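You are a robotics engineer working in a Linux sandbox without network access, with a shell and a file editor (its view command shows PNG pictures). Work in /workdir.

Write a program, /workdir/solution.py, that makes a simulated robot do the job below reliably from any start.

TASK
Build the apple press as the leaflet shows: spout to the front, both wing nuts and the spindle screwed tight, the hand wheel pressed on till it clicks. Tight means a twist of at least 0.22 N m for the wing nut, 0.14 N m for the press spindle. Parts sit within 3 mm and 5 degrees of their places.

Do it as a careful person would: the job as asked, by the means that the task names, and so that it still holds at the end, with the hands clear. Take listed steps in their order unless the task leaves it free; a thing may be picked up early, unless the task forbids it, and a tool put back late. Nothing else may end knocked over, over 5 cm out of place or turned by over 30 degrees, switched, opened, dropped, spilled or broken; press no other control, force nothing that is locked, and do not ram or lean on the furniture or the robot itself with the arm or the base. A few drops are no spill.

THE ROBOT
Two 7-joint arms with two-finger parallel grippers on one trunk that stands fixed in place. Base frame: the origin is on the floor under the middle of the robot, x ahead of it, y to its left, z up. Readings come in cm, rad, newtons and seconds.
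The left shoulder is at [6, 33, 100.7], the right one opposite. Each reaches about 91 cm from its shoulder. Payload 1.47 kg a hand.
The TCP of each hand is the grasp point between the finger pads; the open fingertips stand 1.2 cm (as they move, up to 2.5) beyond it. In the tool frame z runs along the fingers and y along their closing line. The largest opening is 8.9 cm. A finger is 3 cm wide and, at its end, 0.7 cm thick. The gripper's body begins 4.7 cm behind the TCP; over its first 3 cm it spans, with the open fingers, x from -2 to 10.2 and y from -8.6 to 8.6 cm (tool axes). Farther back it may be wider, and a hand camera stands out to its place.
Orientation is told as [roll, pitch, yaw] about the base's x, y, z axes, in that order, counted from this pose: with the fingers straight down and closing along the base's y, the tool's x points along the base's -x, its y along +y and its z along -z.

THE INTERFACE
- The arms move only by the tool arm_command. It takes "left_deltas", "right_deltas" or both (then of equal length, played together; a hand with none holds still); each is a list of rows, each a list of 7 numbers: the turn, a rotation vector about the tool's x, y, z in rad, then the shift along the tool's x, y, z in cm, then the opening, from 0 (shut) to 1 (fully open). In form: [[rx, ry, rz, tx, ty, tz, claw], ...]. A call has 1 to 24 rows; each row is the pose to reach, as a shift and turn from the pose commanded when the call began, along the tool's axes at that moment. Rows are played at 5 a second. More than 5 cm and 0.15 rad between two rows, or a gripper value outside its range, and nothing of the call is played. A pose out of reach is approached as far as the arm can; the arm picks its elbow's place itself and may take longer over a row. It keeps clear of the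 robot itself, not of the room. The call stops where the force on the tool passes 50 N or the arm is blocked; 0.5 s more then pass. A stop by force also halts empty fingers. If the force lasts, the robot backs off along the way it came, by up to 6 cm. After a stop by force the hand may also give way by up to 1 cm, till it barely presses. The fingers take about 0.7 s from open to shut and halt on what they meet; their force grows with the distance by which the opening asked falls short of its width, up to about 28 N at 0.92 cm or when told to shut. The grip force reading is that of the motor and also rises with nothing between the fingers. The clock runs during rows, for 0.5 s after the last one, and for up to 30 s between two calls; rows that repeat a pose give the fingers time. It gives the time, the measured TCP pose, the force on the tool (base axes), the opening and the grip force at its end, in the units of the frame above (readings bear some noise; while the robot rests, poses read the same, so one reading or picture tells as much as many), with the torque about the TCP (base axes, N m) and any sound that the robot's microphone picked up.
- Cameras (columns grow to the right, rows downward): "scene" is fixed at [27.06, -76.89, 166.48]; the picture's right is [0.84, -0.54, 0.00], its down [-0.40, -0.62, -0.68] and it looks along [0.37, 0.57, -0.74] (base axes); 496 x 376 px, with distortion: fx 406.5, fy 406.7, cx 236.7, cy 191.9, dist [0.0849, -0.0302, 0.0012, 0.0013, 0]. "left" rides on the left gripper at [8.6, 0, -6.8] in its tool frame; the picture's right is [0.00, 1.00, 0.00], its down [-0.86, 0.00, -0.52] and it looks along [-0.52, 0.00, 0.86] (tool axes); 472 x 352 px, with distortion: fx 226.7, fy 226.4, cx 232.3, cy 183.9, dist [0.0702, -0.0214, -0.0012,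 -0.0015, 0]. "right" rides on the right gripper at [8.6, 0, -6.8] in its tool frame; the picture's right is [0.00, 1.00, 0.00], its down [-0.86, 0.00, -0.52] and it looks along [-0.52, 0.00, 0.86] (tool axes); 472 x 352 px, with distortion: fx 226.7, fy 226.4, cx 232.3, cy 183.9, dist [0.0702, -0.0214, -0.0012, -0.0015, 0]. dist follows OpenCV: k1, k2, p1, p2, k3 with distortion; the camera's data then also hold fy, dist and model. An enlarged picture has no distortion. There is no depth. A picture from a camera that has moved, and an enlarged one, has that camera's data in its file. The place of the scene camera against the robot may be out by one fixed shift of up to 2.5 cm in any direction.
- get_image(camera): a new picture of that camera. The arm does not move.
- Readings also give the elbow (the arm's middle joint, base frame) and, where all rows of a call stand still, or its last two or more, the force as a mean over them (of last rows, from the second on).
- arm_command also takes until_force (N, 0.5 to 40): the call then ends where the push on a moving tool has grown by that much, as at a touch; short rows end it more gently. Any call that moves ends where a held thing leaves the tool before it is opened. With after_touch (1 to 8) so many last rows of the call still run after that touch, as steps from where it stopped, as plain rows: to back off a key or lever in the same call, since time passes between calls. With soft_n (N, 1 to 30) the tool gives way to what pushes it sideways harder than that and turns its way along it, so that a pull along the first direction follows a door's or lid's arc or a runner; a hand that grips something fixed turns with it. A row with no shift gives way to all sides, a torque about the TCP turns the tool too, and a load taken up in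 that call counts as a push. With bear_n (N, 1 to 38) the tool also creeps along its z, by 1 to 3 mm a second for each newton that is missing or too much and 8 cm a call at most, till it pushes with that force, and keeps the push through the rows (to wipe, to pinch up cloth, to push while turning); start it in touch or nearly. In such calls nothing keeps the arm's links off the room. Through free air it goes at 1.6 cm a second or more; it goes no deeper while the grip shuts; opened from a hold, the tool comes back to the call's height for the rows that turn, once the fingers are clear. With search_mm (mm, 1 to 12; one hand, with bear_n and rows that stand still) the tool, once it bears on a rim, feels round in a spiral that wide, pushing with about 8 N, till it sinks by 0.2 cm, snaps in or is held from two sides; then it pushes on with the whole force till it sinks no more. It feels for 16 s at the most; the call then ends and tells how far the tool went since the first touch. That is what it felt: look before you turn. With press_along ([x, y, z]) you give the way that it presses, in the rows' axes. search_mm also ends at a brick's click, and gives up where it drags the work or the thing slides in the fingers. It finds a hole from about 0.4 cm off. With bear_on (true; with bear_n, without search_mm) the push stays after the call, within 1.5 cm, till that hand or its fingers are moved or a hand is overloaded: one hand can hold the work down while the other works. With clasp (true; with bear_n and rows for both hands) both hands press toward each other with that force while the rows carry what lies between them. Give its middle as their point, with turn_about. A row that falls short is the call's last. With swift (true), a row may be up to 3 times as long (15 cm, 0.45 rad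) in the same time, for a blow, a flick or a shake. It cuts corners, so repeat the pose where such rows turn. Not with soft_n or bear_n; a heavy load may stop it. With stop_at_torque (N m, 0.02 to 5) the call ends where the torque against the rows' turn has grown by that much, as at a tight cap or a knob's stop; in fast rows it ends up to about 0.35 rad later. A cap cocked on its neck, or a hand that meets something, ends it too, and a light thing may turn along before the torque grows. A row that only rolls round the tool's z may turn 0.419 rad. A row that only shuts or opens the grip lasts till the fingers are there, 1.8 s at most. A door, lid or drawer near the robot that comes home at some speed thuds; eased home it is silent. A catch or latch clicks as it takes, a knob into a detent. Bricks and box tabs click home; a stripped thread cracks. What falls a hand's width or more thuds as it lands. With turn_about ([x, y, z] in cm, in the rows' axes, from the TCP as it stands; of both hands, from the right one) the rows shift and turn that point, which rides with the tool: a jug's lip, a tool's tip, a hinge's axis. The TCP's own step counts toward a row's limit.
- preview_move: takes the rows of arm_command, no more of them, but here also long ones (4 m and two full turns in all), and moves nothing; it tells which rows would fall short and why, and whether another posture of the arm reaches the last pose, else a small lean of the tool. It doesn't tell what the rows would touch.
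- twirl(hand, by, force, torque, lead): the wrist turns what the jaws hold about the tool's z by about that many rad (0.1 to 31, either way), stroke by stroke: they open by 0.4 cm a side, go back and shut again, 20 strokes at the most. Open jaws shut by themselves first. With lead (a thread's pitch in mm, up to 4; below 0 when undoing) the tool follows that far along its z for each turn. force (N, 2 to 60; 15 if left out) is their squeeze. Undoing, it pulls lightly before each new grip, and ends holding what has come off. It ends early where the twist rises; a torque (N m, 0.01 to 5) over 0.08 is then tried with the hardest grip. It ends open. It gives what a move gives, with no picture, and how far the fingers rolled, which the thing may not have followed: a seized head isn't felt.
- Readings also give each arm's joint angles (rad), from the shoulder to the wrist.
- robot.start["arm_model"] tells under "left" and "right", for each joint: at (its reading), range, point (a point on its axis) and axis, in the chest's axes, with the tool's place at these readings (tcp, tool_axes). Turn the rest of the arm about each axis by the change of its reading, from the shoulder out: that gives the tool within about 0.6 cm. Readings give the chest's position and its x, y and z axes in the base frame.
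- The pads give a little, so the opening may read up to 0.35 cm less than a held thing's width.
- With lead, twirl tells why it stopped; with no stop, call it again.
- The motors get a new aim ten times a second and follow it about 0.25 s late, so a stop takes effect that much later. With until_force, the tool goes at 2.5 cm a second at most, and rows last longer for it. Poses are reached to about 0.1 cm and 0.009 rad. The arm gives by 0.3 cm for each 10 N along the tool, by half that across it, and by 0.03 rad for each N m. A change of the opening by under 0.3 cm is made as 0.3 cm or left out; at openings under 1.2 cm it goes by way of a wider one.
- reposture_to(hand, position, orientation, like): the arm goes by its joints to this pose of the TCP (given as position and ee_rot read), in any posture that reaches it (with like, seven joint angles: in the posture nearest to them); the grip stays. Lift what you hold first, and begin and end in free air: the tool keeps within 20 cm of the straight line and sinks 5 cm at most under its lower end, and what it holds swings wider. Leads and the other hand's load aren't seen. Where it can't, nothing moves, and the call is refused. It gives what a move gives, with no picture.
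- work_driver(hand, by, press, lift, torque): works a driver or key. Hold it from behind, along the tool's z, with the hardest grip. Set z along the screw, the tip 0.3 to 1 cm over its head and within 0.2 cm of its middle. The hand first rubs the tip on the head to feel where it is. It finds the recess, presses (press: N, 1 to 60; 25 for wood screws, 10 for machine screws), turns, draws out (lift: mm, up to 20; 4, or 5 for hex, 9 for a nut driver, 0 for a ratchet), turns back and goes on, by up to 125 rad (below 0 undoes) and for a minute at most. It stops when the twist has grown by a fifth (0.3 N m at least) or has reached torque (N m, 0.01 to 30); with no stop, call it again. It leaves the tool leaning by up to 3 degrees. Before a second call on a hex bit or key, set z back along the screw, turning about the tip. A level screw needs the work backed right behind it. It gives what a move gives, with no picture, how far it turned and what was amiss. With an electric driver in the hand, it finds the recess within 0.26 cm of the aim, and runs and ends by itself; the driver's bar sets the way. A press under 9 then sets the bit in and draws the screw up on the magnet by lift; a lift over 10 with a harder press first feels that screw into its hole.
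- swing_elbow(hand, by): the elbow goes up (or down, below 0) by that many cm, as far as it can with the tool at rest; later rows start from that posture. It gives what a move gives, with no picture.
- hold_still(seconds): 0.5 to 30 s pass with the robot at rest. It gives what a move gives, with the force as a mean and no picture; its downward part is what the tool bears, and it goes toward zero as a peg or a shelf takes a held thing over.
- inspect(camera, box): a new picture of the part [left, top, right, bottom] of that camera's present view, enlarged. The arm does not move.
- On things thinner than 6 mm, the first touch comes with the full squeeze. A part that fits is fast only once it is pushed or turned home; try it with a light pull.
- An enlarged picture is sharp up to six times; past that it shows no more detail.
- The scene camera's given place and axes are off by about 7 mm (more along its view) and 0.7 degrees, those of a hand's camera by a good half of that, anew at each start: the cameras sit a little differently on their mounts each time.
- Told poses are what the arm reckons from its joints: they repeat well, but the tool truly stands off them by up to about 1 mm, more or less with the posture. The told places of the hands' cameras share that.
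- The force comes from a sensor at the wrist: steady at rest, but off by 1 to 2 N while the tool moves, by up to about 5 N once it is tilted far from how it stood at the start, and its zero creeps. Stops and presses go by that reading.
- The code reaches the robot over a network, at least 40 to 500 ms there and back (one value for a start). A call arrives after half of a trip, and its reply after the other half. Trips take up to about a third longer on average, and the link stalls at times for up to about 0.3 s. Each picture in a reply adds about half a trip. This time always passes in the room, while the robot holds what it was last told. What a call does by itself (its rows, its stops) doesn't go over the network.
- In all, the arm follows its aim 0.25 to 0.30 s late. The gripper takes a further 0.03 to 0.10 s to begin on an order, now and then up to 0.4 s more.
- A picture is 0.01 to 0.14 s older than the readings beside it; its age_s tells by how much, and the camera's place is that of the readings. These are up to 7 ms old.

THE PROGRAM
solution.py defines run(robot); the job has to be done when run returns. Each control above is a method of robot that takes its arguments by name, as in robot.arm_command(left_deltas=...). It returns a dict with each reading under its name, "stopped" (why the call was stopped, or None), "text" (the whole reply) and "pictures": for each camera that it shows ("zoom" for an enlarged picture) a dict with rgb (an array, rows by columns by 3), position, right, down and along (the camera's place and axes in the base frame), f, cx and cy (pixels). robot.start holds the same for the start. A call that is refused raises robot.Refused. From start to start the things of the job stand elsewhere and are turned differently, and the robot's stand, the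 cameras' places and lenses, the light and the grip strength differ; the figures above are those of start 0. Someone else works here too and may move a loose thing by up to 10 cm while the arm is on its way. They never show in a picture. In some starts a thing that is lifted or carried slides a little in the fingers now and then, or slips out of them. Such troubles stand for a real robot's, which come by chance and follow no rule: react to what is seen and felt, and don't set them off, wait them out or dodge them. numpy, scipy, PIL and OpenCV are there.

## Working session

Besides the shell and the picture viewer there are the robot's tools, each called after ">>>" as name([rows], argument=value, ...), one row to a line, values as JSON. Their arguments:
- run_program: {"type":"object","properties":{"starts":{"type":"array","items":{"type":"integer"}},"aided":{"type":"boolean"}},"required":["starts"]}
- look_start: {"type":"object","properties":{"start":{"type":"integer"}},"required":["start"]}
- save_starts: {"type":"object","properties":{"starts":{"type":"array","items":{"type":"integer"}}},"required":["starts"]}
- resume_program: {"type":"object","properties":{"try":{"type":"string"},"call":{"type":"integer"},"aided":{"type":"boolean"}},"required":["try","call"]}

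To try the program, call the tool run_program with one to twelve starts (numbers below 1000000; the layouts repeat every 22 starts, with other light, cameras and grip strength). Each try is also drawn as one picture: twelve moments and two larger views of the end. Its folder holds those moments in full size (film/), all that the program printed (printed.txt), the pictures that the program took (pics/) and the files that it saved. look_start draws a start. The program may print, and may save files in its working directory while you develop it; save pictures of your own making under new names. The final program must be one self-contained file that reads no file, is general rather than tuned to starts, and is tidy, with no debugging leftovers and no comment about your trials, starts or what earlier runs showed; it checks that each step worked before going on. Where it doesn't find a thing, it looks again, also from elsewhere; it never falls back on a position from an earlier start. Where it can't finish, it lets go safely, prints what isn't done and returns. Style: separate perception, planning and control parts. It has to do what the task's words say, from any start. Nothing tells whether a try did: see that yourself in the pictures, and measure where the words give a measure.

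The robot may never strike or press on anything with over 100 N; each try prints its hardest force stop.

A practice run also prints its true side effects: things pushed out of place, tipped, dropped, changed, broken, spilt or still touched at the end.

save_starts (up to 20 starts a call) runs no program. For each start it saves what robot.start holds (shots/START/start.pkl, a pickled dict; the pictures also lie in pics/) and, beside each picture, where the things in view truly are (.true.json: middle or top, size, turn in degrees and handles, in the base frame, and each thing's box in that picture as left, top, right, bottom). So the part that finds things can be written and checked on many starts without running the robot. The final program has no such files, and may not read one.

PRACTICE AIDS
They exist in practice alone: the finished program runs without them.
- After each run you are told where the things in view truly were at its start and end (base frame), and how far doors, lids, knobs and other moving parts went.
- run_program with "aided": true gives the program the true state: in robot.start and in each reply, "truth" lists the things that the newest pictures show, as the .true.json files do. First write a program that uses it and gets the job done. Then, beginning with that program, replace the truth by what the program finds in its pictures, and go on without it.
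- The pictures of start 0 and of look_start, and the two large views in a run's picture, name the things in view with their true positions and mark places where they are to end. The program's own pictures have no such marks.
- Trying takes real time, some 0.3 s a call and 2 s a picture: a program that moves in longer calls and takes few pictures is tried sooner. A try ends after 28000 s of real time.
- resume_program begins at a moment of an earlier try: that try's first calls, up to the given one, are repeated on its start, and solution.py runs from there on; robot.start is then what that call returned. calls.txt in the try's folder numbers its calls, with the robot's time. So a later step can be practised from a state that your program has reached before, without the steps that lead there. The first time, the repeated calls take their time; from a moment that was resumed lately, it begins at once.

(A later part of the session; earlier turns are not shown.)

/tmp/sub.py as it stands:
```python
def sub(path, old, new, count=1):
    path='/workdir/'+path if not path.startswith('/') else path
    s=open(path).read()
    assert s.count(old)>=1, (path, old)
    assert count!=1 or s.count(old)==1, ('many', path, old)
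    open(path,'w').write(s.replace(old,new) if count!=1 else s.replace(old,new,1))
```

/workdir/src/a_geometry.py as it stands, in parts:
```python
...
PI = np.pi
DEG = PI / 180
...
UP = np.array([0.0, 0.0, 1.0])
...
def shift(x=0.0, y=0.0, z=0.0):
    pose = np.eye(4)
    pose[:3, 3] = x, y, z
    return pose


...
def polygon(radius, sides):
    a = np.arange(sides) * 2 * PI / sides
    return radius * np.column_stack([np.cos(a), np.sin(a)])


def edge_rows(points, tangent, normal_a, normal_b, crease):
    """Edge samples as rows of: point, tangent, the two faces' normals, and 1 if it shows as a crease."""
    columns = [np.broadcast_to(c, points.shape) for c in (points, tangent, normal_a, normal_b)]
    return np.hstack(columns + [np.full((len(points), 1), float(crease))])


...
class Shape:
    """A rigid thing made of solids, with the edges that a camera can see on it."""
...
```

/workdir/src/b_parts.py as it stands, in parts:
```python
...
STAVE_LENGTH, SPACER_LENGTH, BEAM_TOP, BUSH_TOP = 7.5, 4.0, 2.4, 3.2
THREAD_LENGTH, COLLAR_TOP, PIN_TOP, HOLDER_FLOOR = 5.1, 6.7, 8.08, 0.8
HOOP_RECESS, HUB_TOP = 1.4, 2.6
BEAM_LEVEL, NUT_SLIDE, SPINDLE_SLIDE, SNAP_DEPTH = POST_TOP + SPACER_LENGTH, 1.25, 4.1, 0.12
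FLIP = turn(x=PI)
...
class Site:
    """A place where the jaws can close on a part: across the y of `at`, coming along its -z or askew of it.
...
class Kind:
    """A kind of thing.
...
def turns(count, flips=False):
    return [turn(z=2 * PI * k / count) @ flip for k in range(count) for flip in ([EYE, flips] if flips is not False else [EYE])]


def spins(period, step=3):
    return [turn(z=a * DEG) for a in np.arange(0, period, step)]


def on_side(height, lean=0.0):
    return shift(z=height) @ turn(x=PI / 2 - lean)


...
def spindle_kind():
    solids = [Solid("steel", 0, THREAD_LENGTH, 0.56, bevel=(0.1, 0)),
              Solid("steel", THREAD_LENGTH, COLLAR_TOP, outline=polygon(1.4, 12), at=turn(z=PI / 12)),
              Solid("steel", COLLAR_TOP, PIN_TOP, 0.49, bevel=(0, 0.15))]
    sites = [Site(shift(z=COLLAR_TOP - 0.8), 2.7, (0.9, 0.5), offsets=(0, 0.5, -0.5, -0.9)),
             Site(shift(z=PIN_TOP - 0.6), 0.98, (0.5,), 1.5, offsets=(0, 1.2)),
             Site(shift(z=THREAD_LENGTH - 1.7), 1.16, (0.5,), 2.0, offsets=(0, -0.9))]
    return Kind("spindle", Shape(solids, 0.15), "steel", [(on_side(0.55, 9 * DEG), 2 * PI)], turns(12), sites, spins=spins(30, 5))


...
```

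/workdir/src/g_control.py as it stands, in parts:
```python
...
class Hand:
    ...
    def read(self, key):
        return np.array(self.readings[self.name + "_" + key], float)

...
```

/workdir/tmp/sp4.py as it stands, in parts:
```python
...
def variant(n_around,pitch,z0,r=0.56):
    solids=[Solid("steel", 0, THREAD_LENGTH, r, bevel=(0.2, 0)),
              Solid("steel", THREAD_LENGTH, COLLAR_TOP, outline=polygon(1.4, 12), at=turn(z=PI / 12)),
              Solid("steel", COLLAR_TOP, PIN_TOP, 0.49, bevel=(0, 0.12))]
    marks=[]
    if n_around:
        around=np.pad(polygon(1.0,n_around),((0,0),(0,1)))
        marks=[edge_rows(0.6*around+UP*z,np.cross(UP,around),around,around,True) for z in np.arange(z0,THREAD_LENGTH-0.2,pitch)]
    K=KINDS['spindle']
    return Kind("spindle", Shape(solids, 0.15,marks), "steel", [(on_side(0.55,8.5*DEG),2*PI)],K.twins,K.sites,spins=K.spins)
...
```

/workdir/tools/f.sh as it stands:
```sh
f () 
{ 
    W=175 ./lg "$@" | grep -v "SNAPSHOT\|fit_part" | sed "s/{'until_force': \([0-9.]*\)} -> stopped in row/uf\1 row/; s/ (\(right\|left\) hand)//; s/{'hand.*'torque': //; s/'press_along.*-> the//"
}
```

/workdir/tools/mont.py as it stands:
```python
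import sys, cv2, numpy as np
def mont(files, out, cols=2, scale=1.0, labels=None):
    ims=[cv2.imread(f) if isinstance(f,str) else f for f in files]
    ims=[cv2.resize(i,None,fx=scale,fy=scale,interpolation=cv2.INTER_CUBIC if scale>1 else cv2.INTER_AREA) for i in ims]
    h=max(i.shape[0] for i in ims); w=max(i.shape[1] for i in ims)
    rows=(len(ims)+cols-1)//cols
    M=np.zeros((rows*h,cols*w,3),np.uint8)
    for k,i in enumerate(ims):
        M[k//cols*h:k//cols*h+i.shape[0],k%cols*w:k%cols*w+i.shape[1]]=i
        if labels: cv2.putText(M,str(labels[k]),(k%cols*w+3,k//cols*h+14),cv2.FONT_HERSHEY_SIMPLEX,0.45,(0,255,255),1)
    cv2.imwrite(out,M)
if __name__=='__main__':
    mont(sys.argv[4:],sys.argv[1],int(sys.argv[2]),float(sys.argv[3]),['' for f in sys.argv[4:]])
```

View /workdir/tmp/a.png

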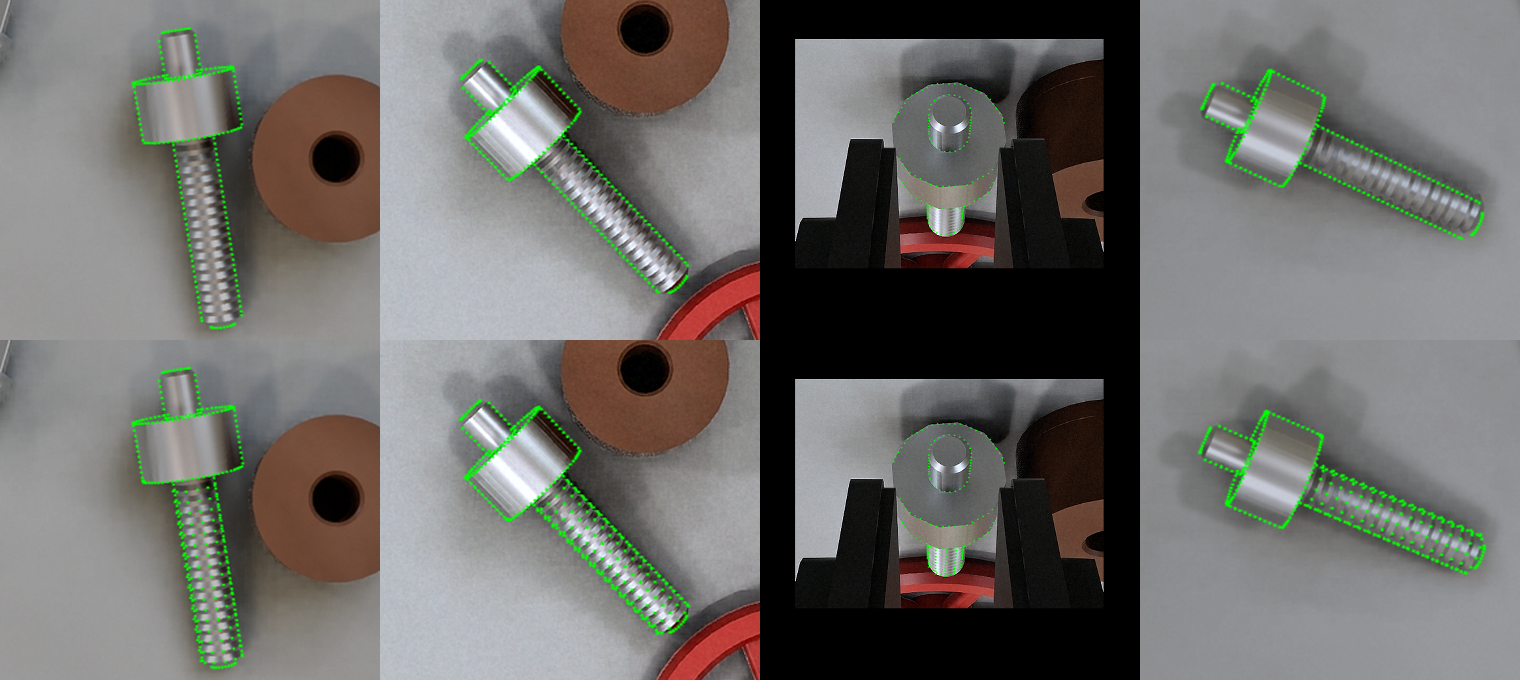

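```bash
cd /workdir && cat tools/sub.py && cat src/f_planning.py
```

```text
def sub(path, old, new, count=1):
    path='/workdir/'+path if not path.startswith('/') else path
    s=open(path).read()
    assert s.count(old)>=1, (path, old)
    assert count!=1 or s.count(old)==1, ('many', path, old)
    open(path,'w').write(s.replace(old,new) if count!=1 else s.replace(old,new,1))


# ======================================================================================
# Planning: grips, places and routes
# ======================================================================================

FAR = 3.0
LEAST_CLEARANCE = 0.12
TRANSIT_CLEARANCE = 1.3
HOVER = 1.5
LOOSE_HEIGHT = 8.0


class Trouble(Exception):
    """Something did not go as planned; the step may be tried again."""


class Lost(Trouble):
    """A thing is not where it was thought to be."""

    def __init__(self, thing, how="is not where it was"):
        super().__init__("the %s %s" % (thing.kind.name, how))
        self.thing = thing


@dataclass
class Scene:
    """What is known of the room: the table's height and outline, the things on it, and what only looked like a part."""
    level: float = 74.0
    table: Solid = None
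    things: list = field(default_factory=list)
    decoys: list = field(default_factory=list)

    def of(self, name, placed=None):
        return [t for t in self.things if t.kind.name == name and placed in (None, t.placed)]

    def one(self, name):
        if not self.of(name):
            raise Trouble("the %s is missing" % name)
        return self.of(name)[0]

    def lacks(self, kind):
        return kind.count - len(self.of(kind.name))

    def guests(self, host):
        """All that stands in or on a thing."""
        return [guest for thing in self.things if thing.host is host for guest in [thing] + self.guests(thing)]

    def move(self, thing, pose):
        """Gives a thing a new pose, and takes its guests along."""
        change = pose @ inv(thing.pose)
        for moved in [thing] + self.guests(thing):
            moved.pose = change @ moved.pose


def clearance(balls, obstacles, level=-np.inf):
    """Per set of balls, the least distance to the obstacles and the table, up to FAR."""
    flat = balls.reshape(-1, 4)
    if not len(flat):
        return np.zeros(balls.shape[:-2])
    centres, radii = flat[:, :3], flat[:, 3]
    least = np.minimum(FAR, centres[:, 2] - radii - level)
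    low, high = (centres - radii[:, None]).min(0), (centres + radii[:, None]).max(0)
    for shape, pose in obstacles:
        middle = apply(pose, shape.middle)
        if np.linalg.norm(middle - np.clip(middle, low, high)) > shape.extent + FAR:
            continue
        local = apply(inv(pose), centres)
        near = np.flatnonzero((np.abs(local - shape.middle) - shape.half).max(1) - radii < least)
        if len(near):
            least[near] = np.minimum(least[near], shape.distance(local[near]) - radii[near])
    return least.reshape(balls.shape[:-1]).min(-1)


def hand_with(opening, load=None):
    """The balls of the hand and of what it holds; `load` is (shape, its pose in the tool frame)."""
    balls = hand_balls(round(min(opening, FULL_OPENING), 1))
    if load is None:
        return balls
    points = apply(load[1], thinned(load[0].points, 400))
    return np.vstack([balls, np.pad(points, ((0, 0), (0, 1)))])


@dataclass
class Grip:
    """The tool's pose in a part's frame while the jaws are shut on one of its sites."""
    tool: np.ndarray
    site: Site
    cost: float


@functools.lru_cache(None)
def grips_of(name):
    kind, grips = KINDS[name], []
    for site in kind.sites:
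        steps = int(site.askew / (7.5 * DEG) + 0.01)
        for tilt, (rank, depth), offset in itertools.product(
                7.5 * DEG * np.arange(-steps, steps + 1), enumerate(site.depths), site.offsets):
            tool = (site.at @ turn(y=tilt) @ shift(-np.sign(tilt) * offset, 0, fingertip(site.width) - depth)
                    @ turn(y=PI))
            balls = carried(tool, hand_with(site.width + 0.5))
            if (tilt or not offset) and clearance(balls, [(kind.shape, EYE)]) > LEAST_CLEARANCE:
                grips += [Grip(tool @ flip, site, site.cost + 0.5 * rank + abs(offset)) for flip in turns(2)]
    return grips


@dataclass
class Berth:
    """A pose in which a part stays put. It goes in and out along the vertical, over the length `entry`.

    `host` is the thing that fixes that pose, and `upright` asks for a tool that points straight down.
    A part that is let go leaning falls into the pose `fallen`.
    """
    pose: np.ndarray
    entry: float = 0.0
    host: Thing = None
    upright: bool = False
    fallen: np.ndarray = None

    @property
    def rest(self):
        return self.pose if self.fallen is None else self.fallen


@dataclass
class Hold:
    """How a hand takes a part from a berth or leaves it there; the open hand comes and goes along `away`."""
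    hand: str
    grip: Grip
    tool: np.ndarray
    joints: np.ndarray
    opening: float
    away: np.ndarray

    @property
    def part(self):
        return self.tool @ inv(self.grip.tool)

    @property
    def standoff(self):
        return shift(*self.away) @ self.tool


class Holds:
    """All the ways in which the hands reach a part in one berth. Collisions are checked on demand."""

    STANDOFF = 5.0

    def __init__(self, arms, scene, thing, berth, banned=()):
        self.arms, self.level, self.berth = arms, scene.level, berth
        self.others, self.itself = bodies(scene.things, [thing]), [(thing.kind.shape, berth.pose)]
        self.grips = grips_of(thing.kind.name)
        tools = berth.pose @ np.array(thing.kind.twins)[:, None] @ np.array([g.tool for g in self.grips])
        index = np.tile(np.arange(len(self.grips)), len(thing.kind.twins))
        tools = tools.reshape(-1, 4, 4)
        tilt = np.arccos(np.clip(-tools[:, 2, 2], -1, 1))
        sight = np.arccos(-(tools @ CAMERA_MOUNT)[:, 2, 2].clip(-1, 1))
        cost = (np.array([g.cost for g in self.grips])[index] + 0.5 * (tilt / (30 * DEG)) ** 2
                + 2.0 * ramp(sight, 40 * DEG, 80 * DEG))
        keep = np.flatnonzero(tilt < (2.5 if berth.upright else 62) * DEG)
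        columns = []
        for number, (hand, arm) in enumerate(arms.items()):
            joints, good = arm.solve(tools[keep])
            for tool in (tool for other, tool in banned if other == hand):
                good &= (np.abs(tools[keep] - tool)[:, :3].max(1) > (0.7, 0.7, 0.1, 2.0)).any(1)
            raised = joints.copy()
            raised[good], good[good] = arm.solve(shifted(tools[keep][good], UP * (berth.entry + 3.0)), joints[good])
            good &= np.abs(raised - joints).max(1) < 0.3 + 0.06 * berth.entry
            _, headroom = arm.solve(shifted(tools[keep][good], UP * (berth.entry + 10.0)), raised[good])
            rows = keep[good]
            strain = np.maximum(arm.strain(joints[good]), arm.strain(raised[good])) + 1.5 * ~headroom
            columns.append((number * len(self.grips) + index[rows], tools[rows], joints[good], cost[rows] + strain))
        self.keys, self.tools, self.joints, self.costs = (np.concatenate(c) for c in zip(*columns))
        self.checked = {}

    def cheapest(self):
        """Per pair of hand and grip: the least cost that is not yet ruled out, and the row that has it."""
        costs, rows = np.full(len(self.arms) * len(self.grips), np.inf), np.zeros(len(self.arms) * len(self.grips), int)
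        order = np.argsort(-self.costs, kind="stable")
        costs[self.keys[order]], rows[self.keys[order]] = self.costs[order], order
        return costs, rows

    def check(self, row):
        """The hold of a row, or None if the hand would touch something; the row's cost is brought up to date."""
        if row not in self.checked:
            self.checked[row], extra = self._checked(row)
            self.costs[row] += extra
        return self.checked[row]

    def _checked(self, row):
        number, index = divmod(self.keys[row], len(self.grips))
        hand, grip, tool, joints = list(self.arms)[number], self.grips[index], self.tools[row], self.joints[row]
        arm, width = self.arms[hand], grip.site.width
        rises = np.arange(0, self.berth.entry + HOVER, 0.7)[:, None] * UP
        shut = carried(shifted(tool, rises), hand_with(width))
        if (clearance(shut[0], self.others, self.level) < LEAST_CLEARANCE
                or clearance(arm.forearm(joints[None]), self.others, self.level)[0] < 0.5):
            return None, np.inf
        room = clearance(shut, self.others).min()
        if room < LEAST_CLEARANCE:
            return None, np.inf
        best, cost = None, np.inf
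        ways = [-tool[:3, 2]] + ([UP, unit(UP - tool[:3, 2])] if tool[2, 2] > -0.99 else [])
        for (rank, play), (turned, way) in itertools.product(enumerate((2.4, 1.4, 0.7)), enumerate(ways)):
            least = 0.35 * rank + 0.3 * turned
            if least >= cost:
                continue
            opening, away = min(width + play, FULL_OPENING), self.STANDOFF * way
            balls = carried(shifted(tool, np.linspace(0, 1, 8)[:, None] ** 1.3 * away), hand_with(opening))
            side = min(room, clearance(balls, self.others).min())
            value = least + 2.5 * ramp(side, 0.9, LEAST_CLEARANCE)
            if (value < cost and min(side, clearance(balls, self.itself, self.level).min()) > LEAST_CLEARANCE
                    and reaches_along(arm, joints, tool, away)):
                best, cost = Hold(hand, grip, tool, joints, opening, away), value
        return best, cost

    def best(self):
        """The cheapest hold that is free."""
        while len(self.costs) and np.isfinite(self.costs.min()):
            row = np.argmin(self.costs)
            if row in self.checked:
                return self.checked[row]
            self.check(row)
        return None


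def reaches_along(arm, joints, tool, offset):
    """Whether the arm can shift the tool by an offset without a great change of posture."""
    ends, good = arm.solve(shifted(tool, offset), joints)
    return good[0] and np.abs(ends[0] - joints).max() < 0.15 + 0.06 * np.linalg.norm(offset)


def room_at(arm, postures, balls, obstacles, floor):
    """Per posture, the clearance of the hand and the forearm."""
    tools = arm.chain(postures)[0]
    return clearance(np.concatenate([carried(tools, balls), arm.forearm(postures)], 1), obstacles, floor)


def swing_is_free(arm, first, last, balls, obstacles, floor):
    """Whether all joints can turn at once from one posture to another."""
    count = 3 + int(np.abs(last - first) @ (65, 65, 55, 55, 35, 35, 14) / 1.5)
    postures = np.linspace(first, last, count)
    return all(room_at(arm, part, balls, obstacles, floor).min() > TRANSIT_CLEARANCE
               for part in (postures[count // 2:][:1], postures[::6], postures))


@dataclass
class Move:
    """One hand takes a part from one berth to another without changing its grip."""
    take: Hold
    leave: Hold
    source: Berth
    target: Berth
    cost: float


def direct_move(source, target, limit=np.inf):
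    """The cheapest move between two sets of holds, if one costs less than the limit."""
    while True:
        (first, first_rows), (second, second_rows) = source.cheapest(), target.cheapest()
        total = first + second
        keys = np.argsort(total)[:12]
        if total[keys[0]] >= limit:
            return None
        rows = first_rows[keys[0]], second_rows[keys[0]]
        if rows[0] in source.checked and rows[1] in target.checked:
            return Move(source.checked[rows[0]], target.checked[rows[1]], source.berth, target.berth, total[keys[0]])
        for key in keys[total[keys] < min(limit, total[keys[0]] + 0.5)]:
            if source.check(first_rows[key]):
                target.check(second_rows[key])


class Planner:
    """Chooses grips, places for a change of grip, and routes through the scene."""

    GOOD_COST, REGRIP_COST = 7.0, 4.5

    def __init__(self, arms, scene):
        self.arms, self.scene, self.banned = arms, scene, []

    def holds(self, thing, berth):
        return Holds(self.arms, self.scene, thing, berth, self.banned)

    def berth_of(self, thing):
        """Where a part is now, and how far it has to rise to come free."""
        points, others = apply(thing.pose, thing.kind.shape.points), bodies(self.scene.things, [thing])
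        lowest = points[:, 2].min()
        tops = [solid.corners @ pose[2, :3] + pose[2, 3] for shape, pose in others for solid in shape.solids
                if solid.distance(apply(inv(pose), points[points[:, 2] < lowest + 0.3])).min() < 0.1]
        return Berth(thing.pose, max([0.0] + [top.max() - lowest for top in tops]), thing.host)

    def spots(self, thing, keep_out=(), per_turn=2):
        """Free berths on the table, or in its holder, where a part can be set down; the roomiest first."""
        scene, kind, found = self.scene, thing.kind, []
        others = bodies(scene.things, [thing]) + list(keep_out)
        cells = lattice(2.0, 100, 100, 0) + UP * scene.level
        radii = np.array([np.linalg.norm(cells[:, :2] - arm.shoulder[:2], axis=1) for arm in self.arms.values()])
        keep = (radii.min(0) < 70) & (scene.table.distance(cells) < -0.5)
        cells, radii = cells[keep], radii[:, keep]
        for stance, period, lean in [(*entry, None) for entry in kind.steady] + [(EYE, 2 * PI, lean) for lean in kind.tipped]:
            for yaw in np.arange(0, max(period, 0.1) - 0.01, min(max(period, 0.1), PI / 6)):
                pose = turn(z=yaw) @ stance
                middle = apply(pose, kind.shape.middle)
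                pose = shift(-middle[0], -middle[1]) @ pose
                points = apply(pose, thinned(kind.shape.points, 120)) + cells[:, None]
                room = clearance(np.pad(points, ((0, 0), (0, 0), (0, 1))), others)
                inside = scene.table.distance(points.reshape(-1, 3)).reshape(len(cells), -1).max(1) < 0
                around = clearance(np.pad(cells + 3 * UP, ((0, 0), (0, 1)), constant_values=5.0)[:, None], others)
                travel = np.linalg.norm(cells - thing.middle, axis=1)
                for radius in radii:
                    cost = (2 * ramp(room, FAR, 1.0) + 0.2 * (FAR - around) + 0.012 * travel
                            + ramp(np.abs(radius - 58), 4, 12) + np.where(inside & (room > 1.0) & (radius < 70), 0, np.inf))
                    for _ in range(per_turn):
                        k = np.argmin(cost)
                        if np.isfinite(cost[k]):
                            rest = shift(*cells[k]) @ pose
                            found.append((cost[k], Berth(rest) if lean is None else Berth(rest @ lean, fallen=rest)))
                        cost[np.linalg.norm(cells - cells[k], axis=1) < 9] = np.inf
        for host, pose in sockets(kind, scene.of("holder")):
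            if host is not thing.host:
                depth = apply(host.pose, host.kind.shape.points)[:, 2].max() - pose[2, 3]
                found.append((0.5, Berth(pose, depth, host)))
        return sorted(found, key=lambda entry: entry[0])

    def routable(self, thing, plan):
        """The move that `plan` gives, planned anew till the loaded hand has a route for it."""
        for _ in range(12):
            move = plan()
            if move is None:
                break
            arm, grip, holds = self.arms[move.take.hand], move.take.grip, (move.take, move.leave)
            balls = hand_with(grip.site.width, (thing.kind.shape, inv(grip.tool)))
            poses = [shift(z=berth.entry + HOVER) @ hold.tool for hold, berth in zip(holds, (move.source, move.target))]
            ends = [(pose, arm.solve(pose, hold.joints)[0][0], balls) for hold, pose in zip(holds, poses)]
            try:
                self.route(move.take.hand, *ends, [thing])
                return move
            except Trouble:
                self.ban(holds[np.argmax([end[1][3] for end in ends])])
        raise Trouble("no way to move the " + thing.kind.name)

    def ban(self, hold):
        self.banned.append((hold.hand, hold.tool))

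    @contextlib.contextmanager
    def on_trial(self, hold):
        """Bans a hold if there is trouble with it."""
        try:
            yield
        except Trouble:
            self.ban(hold)
            raise

    def easiest(self, things, goal):
        """Which of several equal parts is the easiest to bring to the goal."""
        if len(things) == 1:
            return things[0]
        target, best, cost = self.holds(things[0], goal), None, np.inf
        for thing in things:
            move = direct_move(self.holds(thing, self.berth_of(thing)), target, cost)
            if move:
                best, cost = thing, move.cost
        return best or min(things, key=lambda t: np.linalg.norm(t.middle - goal.pose[:3, 3]))

    def next_move(self, thing, goal):
        """The first move of the cheapest way to the goal that has at most two changes of grip."""
        source, target = self.holds(thing, self.berth_of(thing)), self.holds(thing, goal)
        best = direct_move(source, target)
        cost = best.cost if best else np.inf
        if cost < self.GOOD_COST or not source.best() or not target.best():
            return best
        onward, reached = [], []
        for price, berth in self.spots(thing):
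            stop = self.holds(thing, berth)
            allowed = cost - price - self.REGRIP_COST
            rest = stop if berth.fallen is None else self.holds(thing, Berth(berth.fallen))
            second = direct_move(rest, target, allowed)
            first = direct_move(source, stop, allowed - (second.cost if second else 0))
            if first and second:
                best, cost = first, first.cost + second.cost + price + self.REGRIP_COST
            elif first or second:
                (reached if first else onward).append(((first or second).cost + price, rest if first else stop, first))
            if cost < 1.5 * self.GOOD_COST + self.REGRIP_COST and len(onward) + len(reached) > 8:
                break
        reached, onward = (sorted(stops, key=lambda entry: entry[0])[:20] for stops in (reached, onward))
        for (before, stop, first), (after, next_stop, _) in itertools.product(reached, onward):
            middle = direct_move(stop, next_stop, cost - before - after - 2 * self.REGRIP_COST)
            if middle:
                best, cost = first, before + after + middle.cost + 2 * self.REGRIP_COST
        return best

    def move_aside(self, thing, keep_out):
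        """A move that puts a part on a free spot of the table, away from the given bodies."""
        source, best, cost = self.holds(thing, self.berth_of(thing)), None, np.inf
        for price, berth in self.spots(thing, keep_out)[:60]:
            lying = tilt_of(berth.rest) > 0.5
            move = direct_move(source, self.holds(thing, berth), cost - price - 3 * lying)
            if move:
                best, cost = move, move.cost + price + 3 * lying
        return best

    def turning_hold(self, thing, seat):
        """A hold from straight above on a screw, which stays free while the screw goes down to its seat."""
        drop = thing.pose[2, 3] - seat[2, 3]
        holds = self.holds(thing, Berth(shift(z=-drop) @ thing.pose, drop, upright=True))
        centred = np.array([grip.site is thing.kind.sites[0] and abs(grip.tool[2, 2]) > 0.999 for grip in holds.grips])
        holds.costs[~centred[holds.keys % len(holds.grips)]] = np.inf
        hold = holds.best()
        if hold is None:
            raise Trouble("no hold from which to turn the " + thing.kind.name)
        return replace(hold, tool=shift(z=drop) @ hold.tool)

    def free_ground(self, hand, tool, balls, but):
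        """A tool pose just over a free part of the table, leaning as the tool does now, and its posture."""
        scene, arm = self.scene, self.arms[hand]
        low = carried(tool, balls)
        height = tool[2, 3] - (low[:, 2] - low[:, 3]).min() + scene.level + 2 * HOVER
        cells = lattice(4.0, 100, 100, 0) + UP * height
        cells = cells[scene.table.distance(cells) < -7]
        poses = np.vstack([shifted(spin @ shift(*-tool[:3, 3]) @ tool, cells) for spin in turns(6)])
        joints, good = arm.solve(poses)
        poses, joints = poses[good], joints[good]
        lowered, good = arm.solve(shifted(poses, -3 * HOVER * UP), joints)
        room = np.where(good, room_at(arm, lowered, balls, bodies(scene.things, but), -np.inf), 0)
        if not (room > 1.0).any():
            raise Trouble("no free place on the table")
        k = np.argmin(np.where(room > 1.0, arm.strain(joints) - room + 0.02 * np.linalg.norm((poses - tool)[:, :3, 3], axis=1), np.inf))
        return poses[k], joints[k]

    def exits(self, arm, end, later_balls, obstacles, floor, margins):
        """Ends of straight ways from a pose to where the later balls, too, are in free air, as (length, pose, joints).

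        The ways keep the first of the margins that any of them can keep.
        """
        def is_free(pose):
            return clearance(carried(pose, later_balls), obstacles, floor) > TRANSIT_CLEARANCE + 0.1

        @functools.cache
        def course(number):
            poses = shifted(tool, lengths[:, None] * ways[number])
            postures, good = arm.solve(poses, joints)
            room = clearance(np.concatenate([carried(poses, balls), arm.forearm(postures)], 1), obstacles, self.scene.level)
            return poses, postures, np.where(good & (np.abs(np.diff(postures, axis=0, prepend=[joints])).max(1) < 0.15), room, -np.inf)

        (tool, joints, balls), lengths = end, np.arange(1.0, 25)
        inward = unit((arm.shoulder - tool[:3, 3]) * (1, 1, 0))
        ways = unit([UP, UP + 0.35 * inward, UP - tool[:3, 2], UP + inward, -tool[:3, 2], 0.3 * UP + inward]
                    + [(x, y, 1) for x, y in polygon(0.2, 8)])
        start = clearance(carried(tool, balls), obstacles, self.scene.level)
        found = [(0.0, tool, joints)] if is_free(tool) else []
        for margin, numbers in itertools.product(margins, (range(6), range(6, len(ways)))):
            for number in numbers:
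                poses, postures, room = course(number)
                good = np.logical_and.accumulate(room > min(margin, start - 0.08)) & (room > TRANSIT_CLEARANCE + 0.1)
                found += [(lengths[k] + 0.8 * number, poses[k], postures[k]) for k in (1, 3, 6, 9, 13, 17, 22)
                          if good[k] and is_free(poses[k])]
            if found:
                break
        return sorted(found, key=lambda entry: entry[0])

    def route(self, hand, start, goal, but=()):
        """A straight way out, postures to swing through, and the pose from which the goal is reached straight.

        Start and goal are each given as (tool pose, joints, balls of the hand). If it can, the route stays above all
        loose things, wherever they may stand by now.
        """
        arm, obstacles = self.arms[hand], bodies(self.scene.things, but)
        balls = start[2] if start[2] is goal[2] else np.vstack([start[2], goal[2]])
        for floor in (self.scene.level + LOOSE_HEIGHT, self.scene.level):
            outs = self.exits(arm, start, balls, obstacles, floor, (0.8, 0.4, LEAST_CLEARANCE, -0.4))
            ins = self.exits(arm, goal, balls, obstacles, floor, (0.8, 0.4, LEAST_CLEARANCE))
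            for out, into in sorted(itertools.product(outs, ins), key=lambda pair: pair[0][0] + pair[1][0])[:300]:
                if swing_is_free(arm, out[2], into[2], balls, obstacles, floor):
                    return out[1], [out[2], into[2]], into[1]
            for out, into in itertools.product(outs[::-1][:4], ins[::-1][:4]):
                high = (out[2] + into[2]) / 2
                high[1:6] = -0.35, 0, 1.9, 0, 1.2
                if all(swing_is_free(arm, end[2], high, balls, obstacles, floor) for end in (out, into)):
                    return out[1], [out[2], high, into[2]], into[1]
        raise Trouble("no free route for the %s hand" % hand)

    def viewpoints(self, hand, point, distance, balls):
        """Free tool poses from which the hand's camera looks at a point, as (cost, yaw, pose, joints)."""
        arm, poses, views = self.arms[hand], [], []
        for yaw, bearing, lean in itertools.product(np.arange(0, 360, 20) * DEG, np.arange(0, 360, 90) * DEG, (0, 15, 30)):
            if lean or not bearing:
                camera = turn(z=yaw + bearing) @ turn(x=lean * DEG) @ turn(z=-bearing) @ FLIP
                poses.append(shift(*point) @ camera @ shift(z=-distance) @ inv(CAMERA_MOUNT))
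                views.append((lean, yaw))
        poses = np.array(poses)
        joints, good = arm.solve(poses)
        good[good] = room_at(arm, joints[good], balls, bodies(self.scene.things), self.scene.level + LOOSE_HEIGHT) > 2.5
        costs = arm.strain(joints) + np.array(views)[:, 0] / 25
        return sorted(((costs[k], views[k][1], poses[k], joints[k]) for k in np.flatnonzero(good)), key=lambda e: e[0])


def posts_of(base):
    return apply(base, [(-POST_X, 0, 0), (POST_X, 0, 0)])


def dragged(base, post, offset):
    """The poses of the base while one post is pulled along; the other post trails behind it."""
    posts, poses = posts_of(base), []
    for lead in np.linspace(posts[post], posts[post] + offset, 2 + int(np.linalg.norm(offset)))[1:]:
        posts[1 - post], posts[post] = lead + 2 * POST_X * unit(posts[1 - post] - lead), lead
        across = posts[1] - posts[0]
        poses.append(shift(*posts.mean(0)) @ turn(z=np.arctan2(across[1], across[0])))
    return poses


class Walk:
    """Plans how the base is pulled, post by post, to where a hand can work straight down on all its screws."""

    ROD_REACH, MIDDLE_REACH = 66.0, 63.5

    def __init__(self, planner):
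        self.planner, self.scene, self.base = planner, planner.scene, planner.scene.one("base")
        rim = self.base.kind.shape.solids[0].outline
        rim = np.vstack([spread(a, b, 1.0) for a, b in zip(rim, np.roll(rim, -1, axis=0))])
        self.rim = np.column_stack([rim, np.full(len(rim), 1.0), np.zeros(len(rim))])
        self.target = self.base.pose

    def shortfall(self, poses):
        """How much farther out the base stands than is comfortable."""
        shoulders = np.array([arm.shoulder[:2] for arm in self.planner.arms.values()])
        places = poses[..., None, :2, 3] + np.array([[-POST_X], [0], [POST_X]]) * poses[..., None, :2, 0]
        radii = np.linalg.norm(places[..., None, :] - shoulders, axis=-1).min(-1)
        return (radii - (self.ROD_REACH, self.MIDDLE_REACH, self.ROD_REACH)).max(-1)

    def room(self, poses, things):
        return clearance(carried(np.array(poses), self.rim), bodies(things, [self.base]))

    def next_pull(self, base, things, lengths):
        """The post to pull next and how far, as long a step as the things in the way allow."""
        errors = posts_of(self.target) - posts_of(base)
        sizes, least = np.linalg.norm(errors, axis=1), min(0.5, self.room([base], things)[0] - 0.1)
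        for post, length in itertools.product(np.argsort(-sizes), lengths):
            offset = unit(errors[post]) * min(length, sizes[post])
            if sizes[post] > 0.8 and self.room(dragged(base, post, offset), things).min() > least:
                return post, offset
        return None

    def plan(self):
        """Chooses where the base is to stand, and gives the poses through which it passes."""
        base, fixed = self.base.pose, [t for t in self.scene.things if not t.kind.sites]
        steps = lattice(1.0, 22, 12, 9)
        poses = shifted(np.array([base @ turn(z=10 * DEG * k) for k in range(-9, 10)])[steps[:, 2].astype(int) + 9],
                        steps * (1, 1, 0))
        costs = np.linalg.norm(steps * (1, 1, 2.5), axis=1) + 8 * np.maximum(self.shortfall(poses) + 0.7, 0)
        order = np.argsort(costs)[:1500]
        poses, costs = poses[order], costs[order]
        rims = carried(poses, self.rim)[..., :3]
        overhang = self.scene.table.distance(rims.reshape(-1, 3)).reshape(len(poses), -1).max(1)
        costs += np.where((overhang < 1.0) & (self.room(poses, fixed) > 1.5), 0, np.inf)
        for thing in self.scene.things:
            costs += ramp(self.room(poses, [thing]), 2.5, 1.5) * (0.6 * thing.kind.shape.extent if thing.kind.name != "beam" else 0)
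        for k in np.argsort(costs)[:30]:
            self.target, way = poses[k], [base]
            while len(way) < 120 and (pull := self.next_pull(way[-1], fixed, (3.0, 1.5))):
                way += dragged(way[-1], *pull)
            if gap(way[-1], self.target)[0] < 1.2:
                return way
        self.target = base
        return [base]

    def hold(self, post, offset):
        """A hold on a post from which the arm can pull it by the offset."""
        holds = self.planner.holds(self.base, Berth(self.base.pose))
        near = np.linalg.norm((holds.tools[:, :3, 3] - posts_of(self.base.pose)[post])[:, :2], axis=1) < POST_X
        holds.costs[~near] = np.inf
        holds.costs += 0.8 * np.abs(holds.tools[:, :3, 0] @ unit(offset))
        while hold := holds.best():
            arm = self.planner.arms[hold.hand]
            balls = carried(shifted(hold.tool, np.linspace(0, 1, 6)[:, None] * offset), hand_with(hold.opening))
            if (reaches_along(arm, hold.joints, hold.tool, offset) and reaches_along(arm, hold.joints, hold.tool, offset + hold.away)
                    and clearance(balls, holds.others).min() > 1.0
                    and clearance(carried(hold.tool, hand_with(hold.opening)[hand_with(hold.opening)[:, 3] > 0]), holds.itself) > 0.8):
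                return hold
            holds.costs[np.argmin(holds.costs)] = np.inf
        raise Trouble("no hold on a post of the base")
```

```bash
cd /workdir && python3 - <<'EOF'
exec(open('tools/sub.py').read())
sub('src/b_parts.py','THREAD_LENGTH, COLLAR_TOP, PIN_TOP, HOLDER_FLOOR = 5.1, 6.7, 8.08, 0.8','THREAD_LENGTH, COLLAR_TOP, PIN_TOP, HOLDER_FLOOR = 5.4, 7.0, 8.22, 0.5')
sub('src/b_parts.py','1.25, 4.1, 0.12','1.25, 4.4, 0.12')
sub('src/b_parts.py','''THREAD_LENGTH, 0.56, bevel=(0.1, 0)),''','''THREAD_LENGTH, 0.56, bevel=(0.2, 0)),''')
sub('src/b_parts.py','''PIN_TOP, 0.49, bevel=(0, 0.15))]
''','''PIN_TOP, 0.49, bevel=(0, 0.12))]
    around = np.pad(polygon(1.0, 16), ((0, 0), (0, 1)))
    ridges = [edge_rows(0.6 * around + UP * z, np.cross(UP, around), around, around, True) for z in np.arange(0.2, 5.1, 0.3)]
''')
sub('src/b_parts.py','Site(shift(z=PIN_TOP - 0.6), 0.98','Site(shift(z=COLLAR_TOP + 0.75), 0.98')
sub('src/b_parts.py','''    return Kind("spindle", Shape(solids, 0.15), "steel", [(on_side(0.55, 9 * DEG), 2 * PI)], turns(12), sites, spins=spins(30, 5))''',
'''    stances = [(on_side(0.55, 8.5 * DEG), 2 * PI)]
    return Kind("spindle", Shape(solids, 0.15, ridges), "steel", stances, turns(12), sites, spins=spins(30, 5))''')
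EOF
. tools/f.sh; grep -n "wing nut\|twirl\|refit nut\|NOT SEEN\|TROUBLE" runs/031_start4/log.txt | sed -n '/first wing/,$p' | cut -d: -f2- | sed 's/twirl {[^}]*}/twirl/' | cut -c1-260 | head -40
```

```text
[528] ===== first wing nut cpu 136
[533] refit nut sup 0.88 n287 [-0.056  0.012  0.   ] [-0.    0.    0.84] 
[548] refit nut sup 0.92 n280 [-0.056  0.051  0.   ] [0.   0.   0.28] 
[550] refit nut sup 0.91 n281 [0.002 0.006 0.005] [-0.   -0.    0.11] 
[553] twirl -> fingers rolled: 12.566 | strokes: 6
[554] refit nut sup 0.91 n278 [ 0.012 -0.012 -0.197] [0.   0.   0.31] 
[556] twirl -> fingers rolled: 12.566 | strokes: 6
[557] refit nut sup 0.89 n269 [ 0.012 -0.015 -0.028] [0.   0.   0.46] 
[559] twirl -> fingers rolled: 12.566 | strokes: 6
[560] refit nut sup 0.85 n262 [-0.006  0.02  -0.104] [ 0.    0.   -0.11] 
[562] twirl -> fingers rolled: 1.082 | strokes: 2 | stopped: the grip shut on nothing
[563] refit nut sup 0.77 n153 [-0.001 -0.     0.05 ] [ 0.    0.   -5.53] 
[565] twirl -> fingers rolled: 2.426 | strokes: 3 | stopped: the twist at the wrist rose to the torque asked for
[566] refit nut sup 0.42 n280 [ 0.086 -0.316 -0.005] [ 0.    0.   -6.34] 
[566] sight NOT SEEN nut
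[568] TROUBLE Trouble('the nut is not tight on its seat') ['work_on:2705', 'work_on:2513', 'screw:2380']
[568] ===== first wing nut cpu 140
[571] refit nut sup 0.44 n283 [-0.08   0.236 -0.004] [ 0.    0.   -6.11] 
[571] TROUBLE Trouble('the nut stands otherwise than was planned for') ['work_on:2705', 'work_on:2513', 'screw:2368', 'reach_for:2228']
[571] ===== first wing nut cpu 140
[573] refit nut sup 0.42 n282 [ 0.073 -0.003 -0.   ] [-0.   -0.    5.91] 
[576] twirl -> fingers rolled: 0.017 | strokes: 2 | stopped: the twist at the wrist rose to the torque asked for
[577] refit nut sup 0.69 n94 [-0.003 -0.001 -0.126] [0.  0.  0.6] 
[579] ===== second wing nut cpu 141
[582] refit nut sup 0.88 n287 [ 0.009 -0.003  0.   ] [-0.    0.    0.76] 
[600] refit nut sup 0.90 n281 [ 0.018 -0.037  0.   ] [-0.   -0.   -0.09] 
[602] refit nut sup 0.91 n279 [ 0.005 -0.006  0.038] [-0.    0.   -0.13] 
[605] twirl -> fingers rolled: 12.566 | strokes: 5
[606] refit nut sup 0.88 n278 [-0.069 -0.015 -0.031] [0.   0.   0.11] 
[608] twirl -> fingers rolled: 12.566 | strokes: 5
[609] refit nut sup 0.90 n269 [ 0.006 -0.002 -0.036] [0.   0.   0.33] 
[611] twirl -> fingers rolled: 12.566 | strokes: 5
[612] refit nut sup 0.84 n273 [ 0.006 -0.004 -0.102] [ 0.    0.   -0.09] 
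[614] twirl -> fingers rolled: 1.588 | strokes: 3 | stopped: the grip shut on nothing
[615] refit nut sup 0.76 n100 [ 0.063  0.08  -0.008] [0.   0.   5.42] 
[617] twirl -> fingers rolled: 0.541 | strokes: 2 | stopped: the twist at the wrist rose to the torque asked for
[618] refit nut sup 0.46 n225 [-0.022 -0.014 -0.052] [0.   0.   1.11] 
[649] twirl -> fingers rolled: 12.566 | strokes: 6
[652] twirl -> fingers rolled: 12.566 | strokes: 6
[655] twirl -> fingers rolled: 12.217 | strokes: 7 | stopped: the twist at the wrist rose to the torque asked for
```

```bash
cd /workdir && grep -h "twirl" runs/029_start[03]/log.txt runs/031_start[4567]/log.txt | sed 's/twirl {[^}]*}/twirl/' | grep stopped | cut -c1-200; grep -h twir runs/031_start4/full.txt | cut -c1-200 | sed -n 3,12p; python3 tools/mont.py tmp/a.png 4 0.8 runs/031_start4/o0560* runs/031_start4/o0563* runs/031_start4/o0566* runs/031_start4/o0573* runs/031_start4/o0577* runs/031_start4/o0612* runs/031_start4/o0615* runs/031_start4/o0618*
```

```text
[554] twirl -> fingers rolled: 0.349 | strokes: 2 | stopped: the twist at the wrist rose to the torque asked for
[608] twirl -> fingers rolled: 0.175 | strokes: 2 | stopped: the twist at the wrist rose to the torque asked for
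[641] twirl -> fingers rolled: 12.217 | strokes: 7 | stopped: the twist at the wrist rose to the torque asked for
[568] twirl -> fingers rolled: 0.175 | strokes: 2 | stopped: the twist at the wrist rose to the torque asked for
[627] twirl -> fingers rolled: 1.693 | strokes: 3 | stopped: the grip shut on nothing
[630] twirl -> fingers rolled: 0.367 | strokes: 2 | stopped: the twist at the wrist rose to the torque asked for
[664] twirl -> fingers rolled: 12.078 | strokes: 7 | stopped: the twist at the wrist rose to the torque asked for
[562] twirl -> fingers rolled: 1.082 | strokes: 2 | stopped: the grip shut on nothing
[565] twirl -> fingers rolled: 2.426 | strokes: 3 | stopped: the twist at the wrist rose to the torque asked for
[576] twirl -> fingers rolled: 0.017 | strokes: 2 | stopped: the twist at the wrist rose to the torque asked for
[614] twirl -> fingers rolled: 1.588 | strokes: 3 | stopped: the grip shut on nothing
[617] twirl -> fingers rolled: 0.541 | strokes: 2 | stopped: the twist at the wrist rose to the torque asked for
[655] twirl -> fingers rolled: 12.217 | strokes: 7 | stopped: the twist at the wrist rose to the torque asked for
[581] twirl -> fingers rolled: 1.553 | strokes: 3 | stopped: the grip shut on nothing
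[584] twirl -> fingers rolled: 0.017 | strokes: 1 | stopped: the grip shut on nothing
[628] twirl -> fingers rolled: 0.175 | strokes: 2 | stopped: the twist at the wrist rose to the torque asked for
[681] twirl -> fingers rolled: 0.175 | strokes: 2 | stopped: the twist at the wrist rose to the torque asked for
[714] twirl -> fingers rolled: 11.659 | strokes: 6 | stopped: the twist at the wrist rose to the torque asked for
[681] twirl -> fingers rolled: 0.175 | strokes: 2 | stopped: the twist at the wrist rose to the torque asked for
[715] twirl -> fingers rolled: 0.297 | strokes: 2 | stopped: the twist at the wrist rose to the torque asked for
[544] twirl -> fingers rolled: 0.175 | strokes: 2 | stopped: the twist at the wrist rose to the torque asked for
[584] twirl -> fingers rolled: 0.175 | strokes: 2 | stopped: the twist at the wrist rose to the torque asked for
[617] twirl -> fingers rolled: 11.502 | strokes: 6 | stopped: the twist at the wrist rose to the torque asked for
[559] t1640.5 r twir  -> [59.95, -9.23, 93.57] [-0.009, 0.005, -2.573] w6.71 F[0.8, 0.0, 0.0] T[0.01, 0.11, 0.01] g0.1
[562] t1667.7 r twir  -> [59.61, -9.36, 93.48] [-0.007, -0.002, -2.801] w1.79 F[0.8, -1.1, 0.5] T[0.07, 0.08, 0.01] g27.2
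[565] t1696.9 r twir  -> [59.96, -9.24, 93.86] [0.002, -0.009, 1.783] w5.5 F[1.0, -0.7, 0.0] T[0.12, 0.15, 0.01] g0.0
[576] t1733.6 r twir  -> [59.95, -8.97, 93.87] [0.004, -0.002, -1.567] w1.44 F[0.9, -0.4, -0.3] T[0.07, 0.13, 0.01] g0.1
[605] t1841.2 r twir  -> [70.97, -27.81, 94.04] [0.003, -0.003, 0.529] w6.71 F[0.4, -1.2, 0.7] T[0.21, 0.05, 0.01] g0.0
[608] t1895.0 r twir  -> [71.0, -27.79, 93.83] [0.003, -0.014, 0.531] w6.71 F[0.9, -0.7, -0.1] T[0.12, 0.12, 0.01] g0.0
[611] t1948.0 r twir  -> [71.02, -27.81, 93.65] [0.015, -0.003, 0.531] w6.71 F[0.4, -0.9, 0.5] T[0.15, 0.05, 0.02] g0.0
[614] t1986.0 r twir  -> [71.0, -27.64, 93.41] [0.0, 0.004, 1.606] w1.79 F[1.7, -1.7, -0.1] T[0.27, 0.01, 0.0] g28.0
[617] t2007.3 r twir  -> [71.05, -27.83, 93.46] [0.004, 0.007, 2.112] w4.72 F[0.2, -1.1, -0.2] T[0.18, 0.03, 0.01] g0.0
[649] t2144.0 r twir  -> [65.62, -18.49, 94.28] [-0.005, 0.003, -3.066] w4.21 F[1.0, -1.5, -0.6] T[0.25, 0.15, 0.02] g0.1
```

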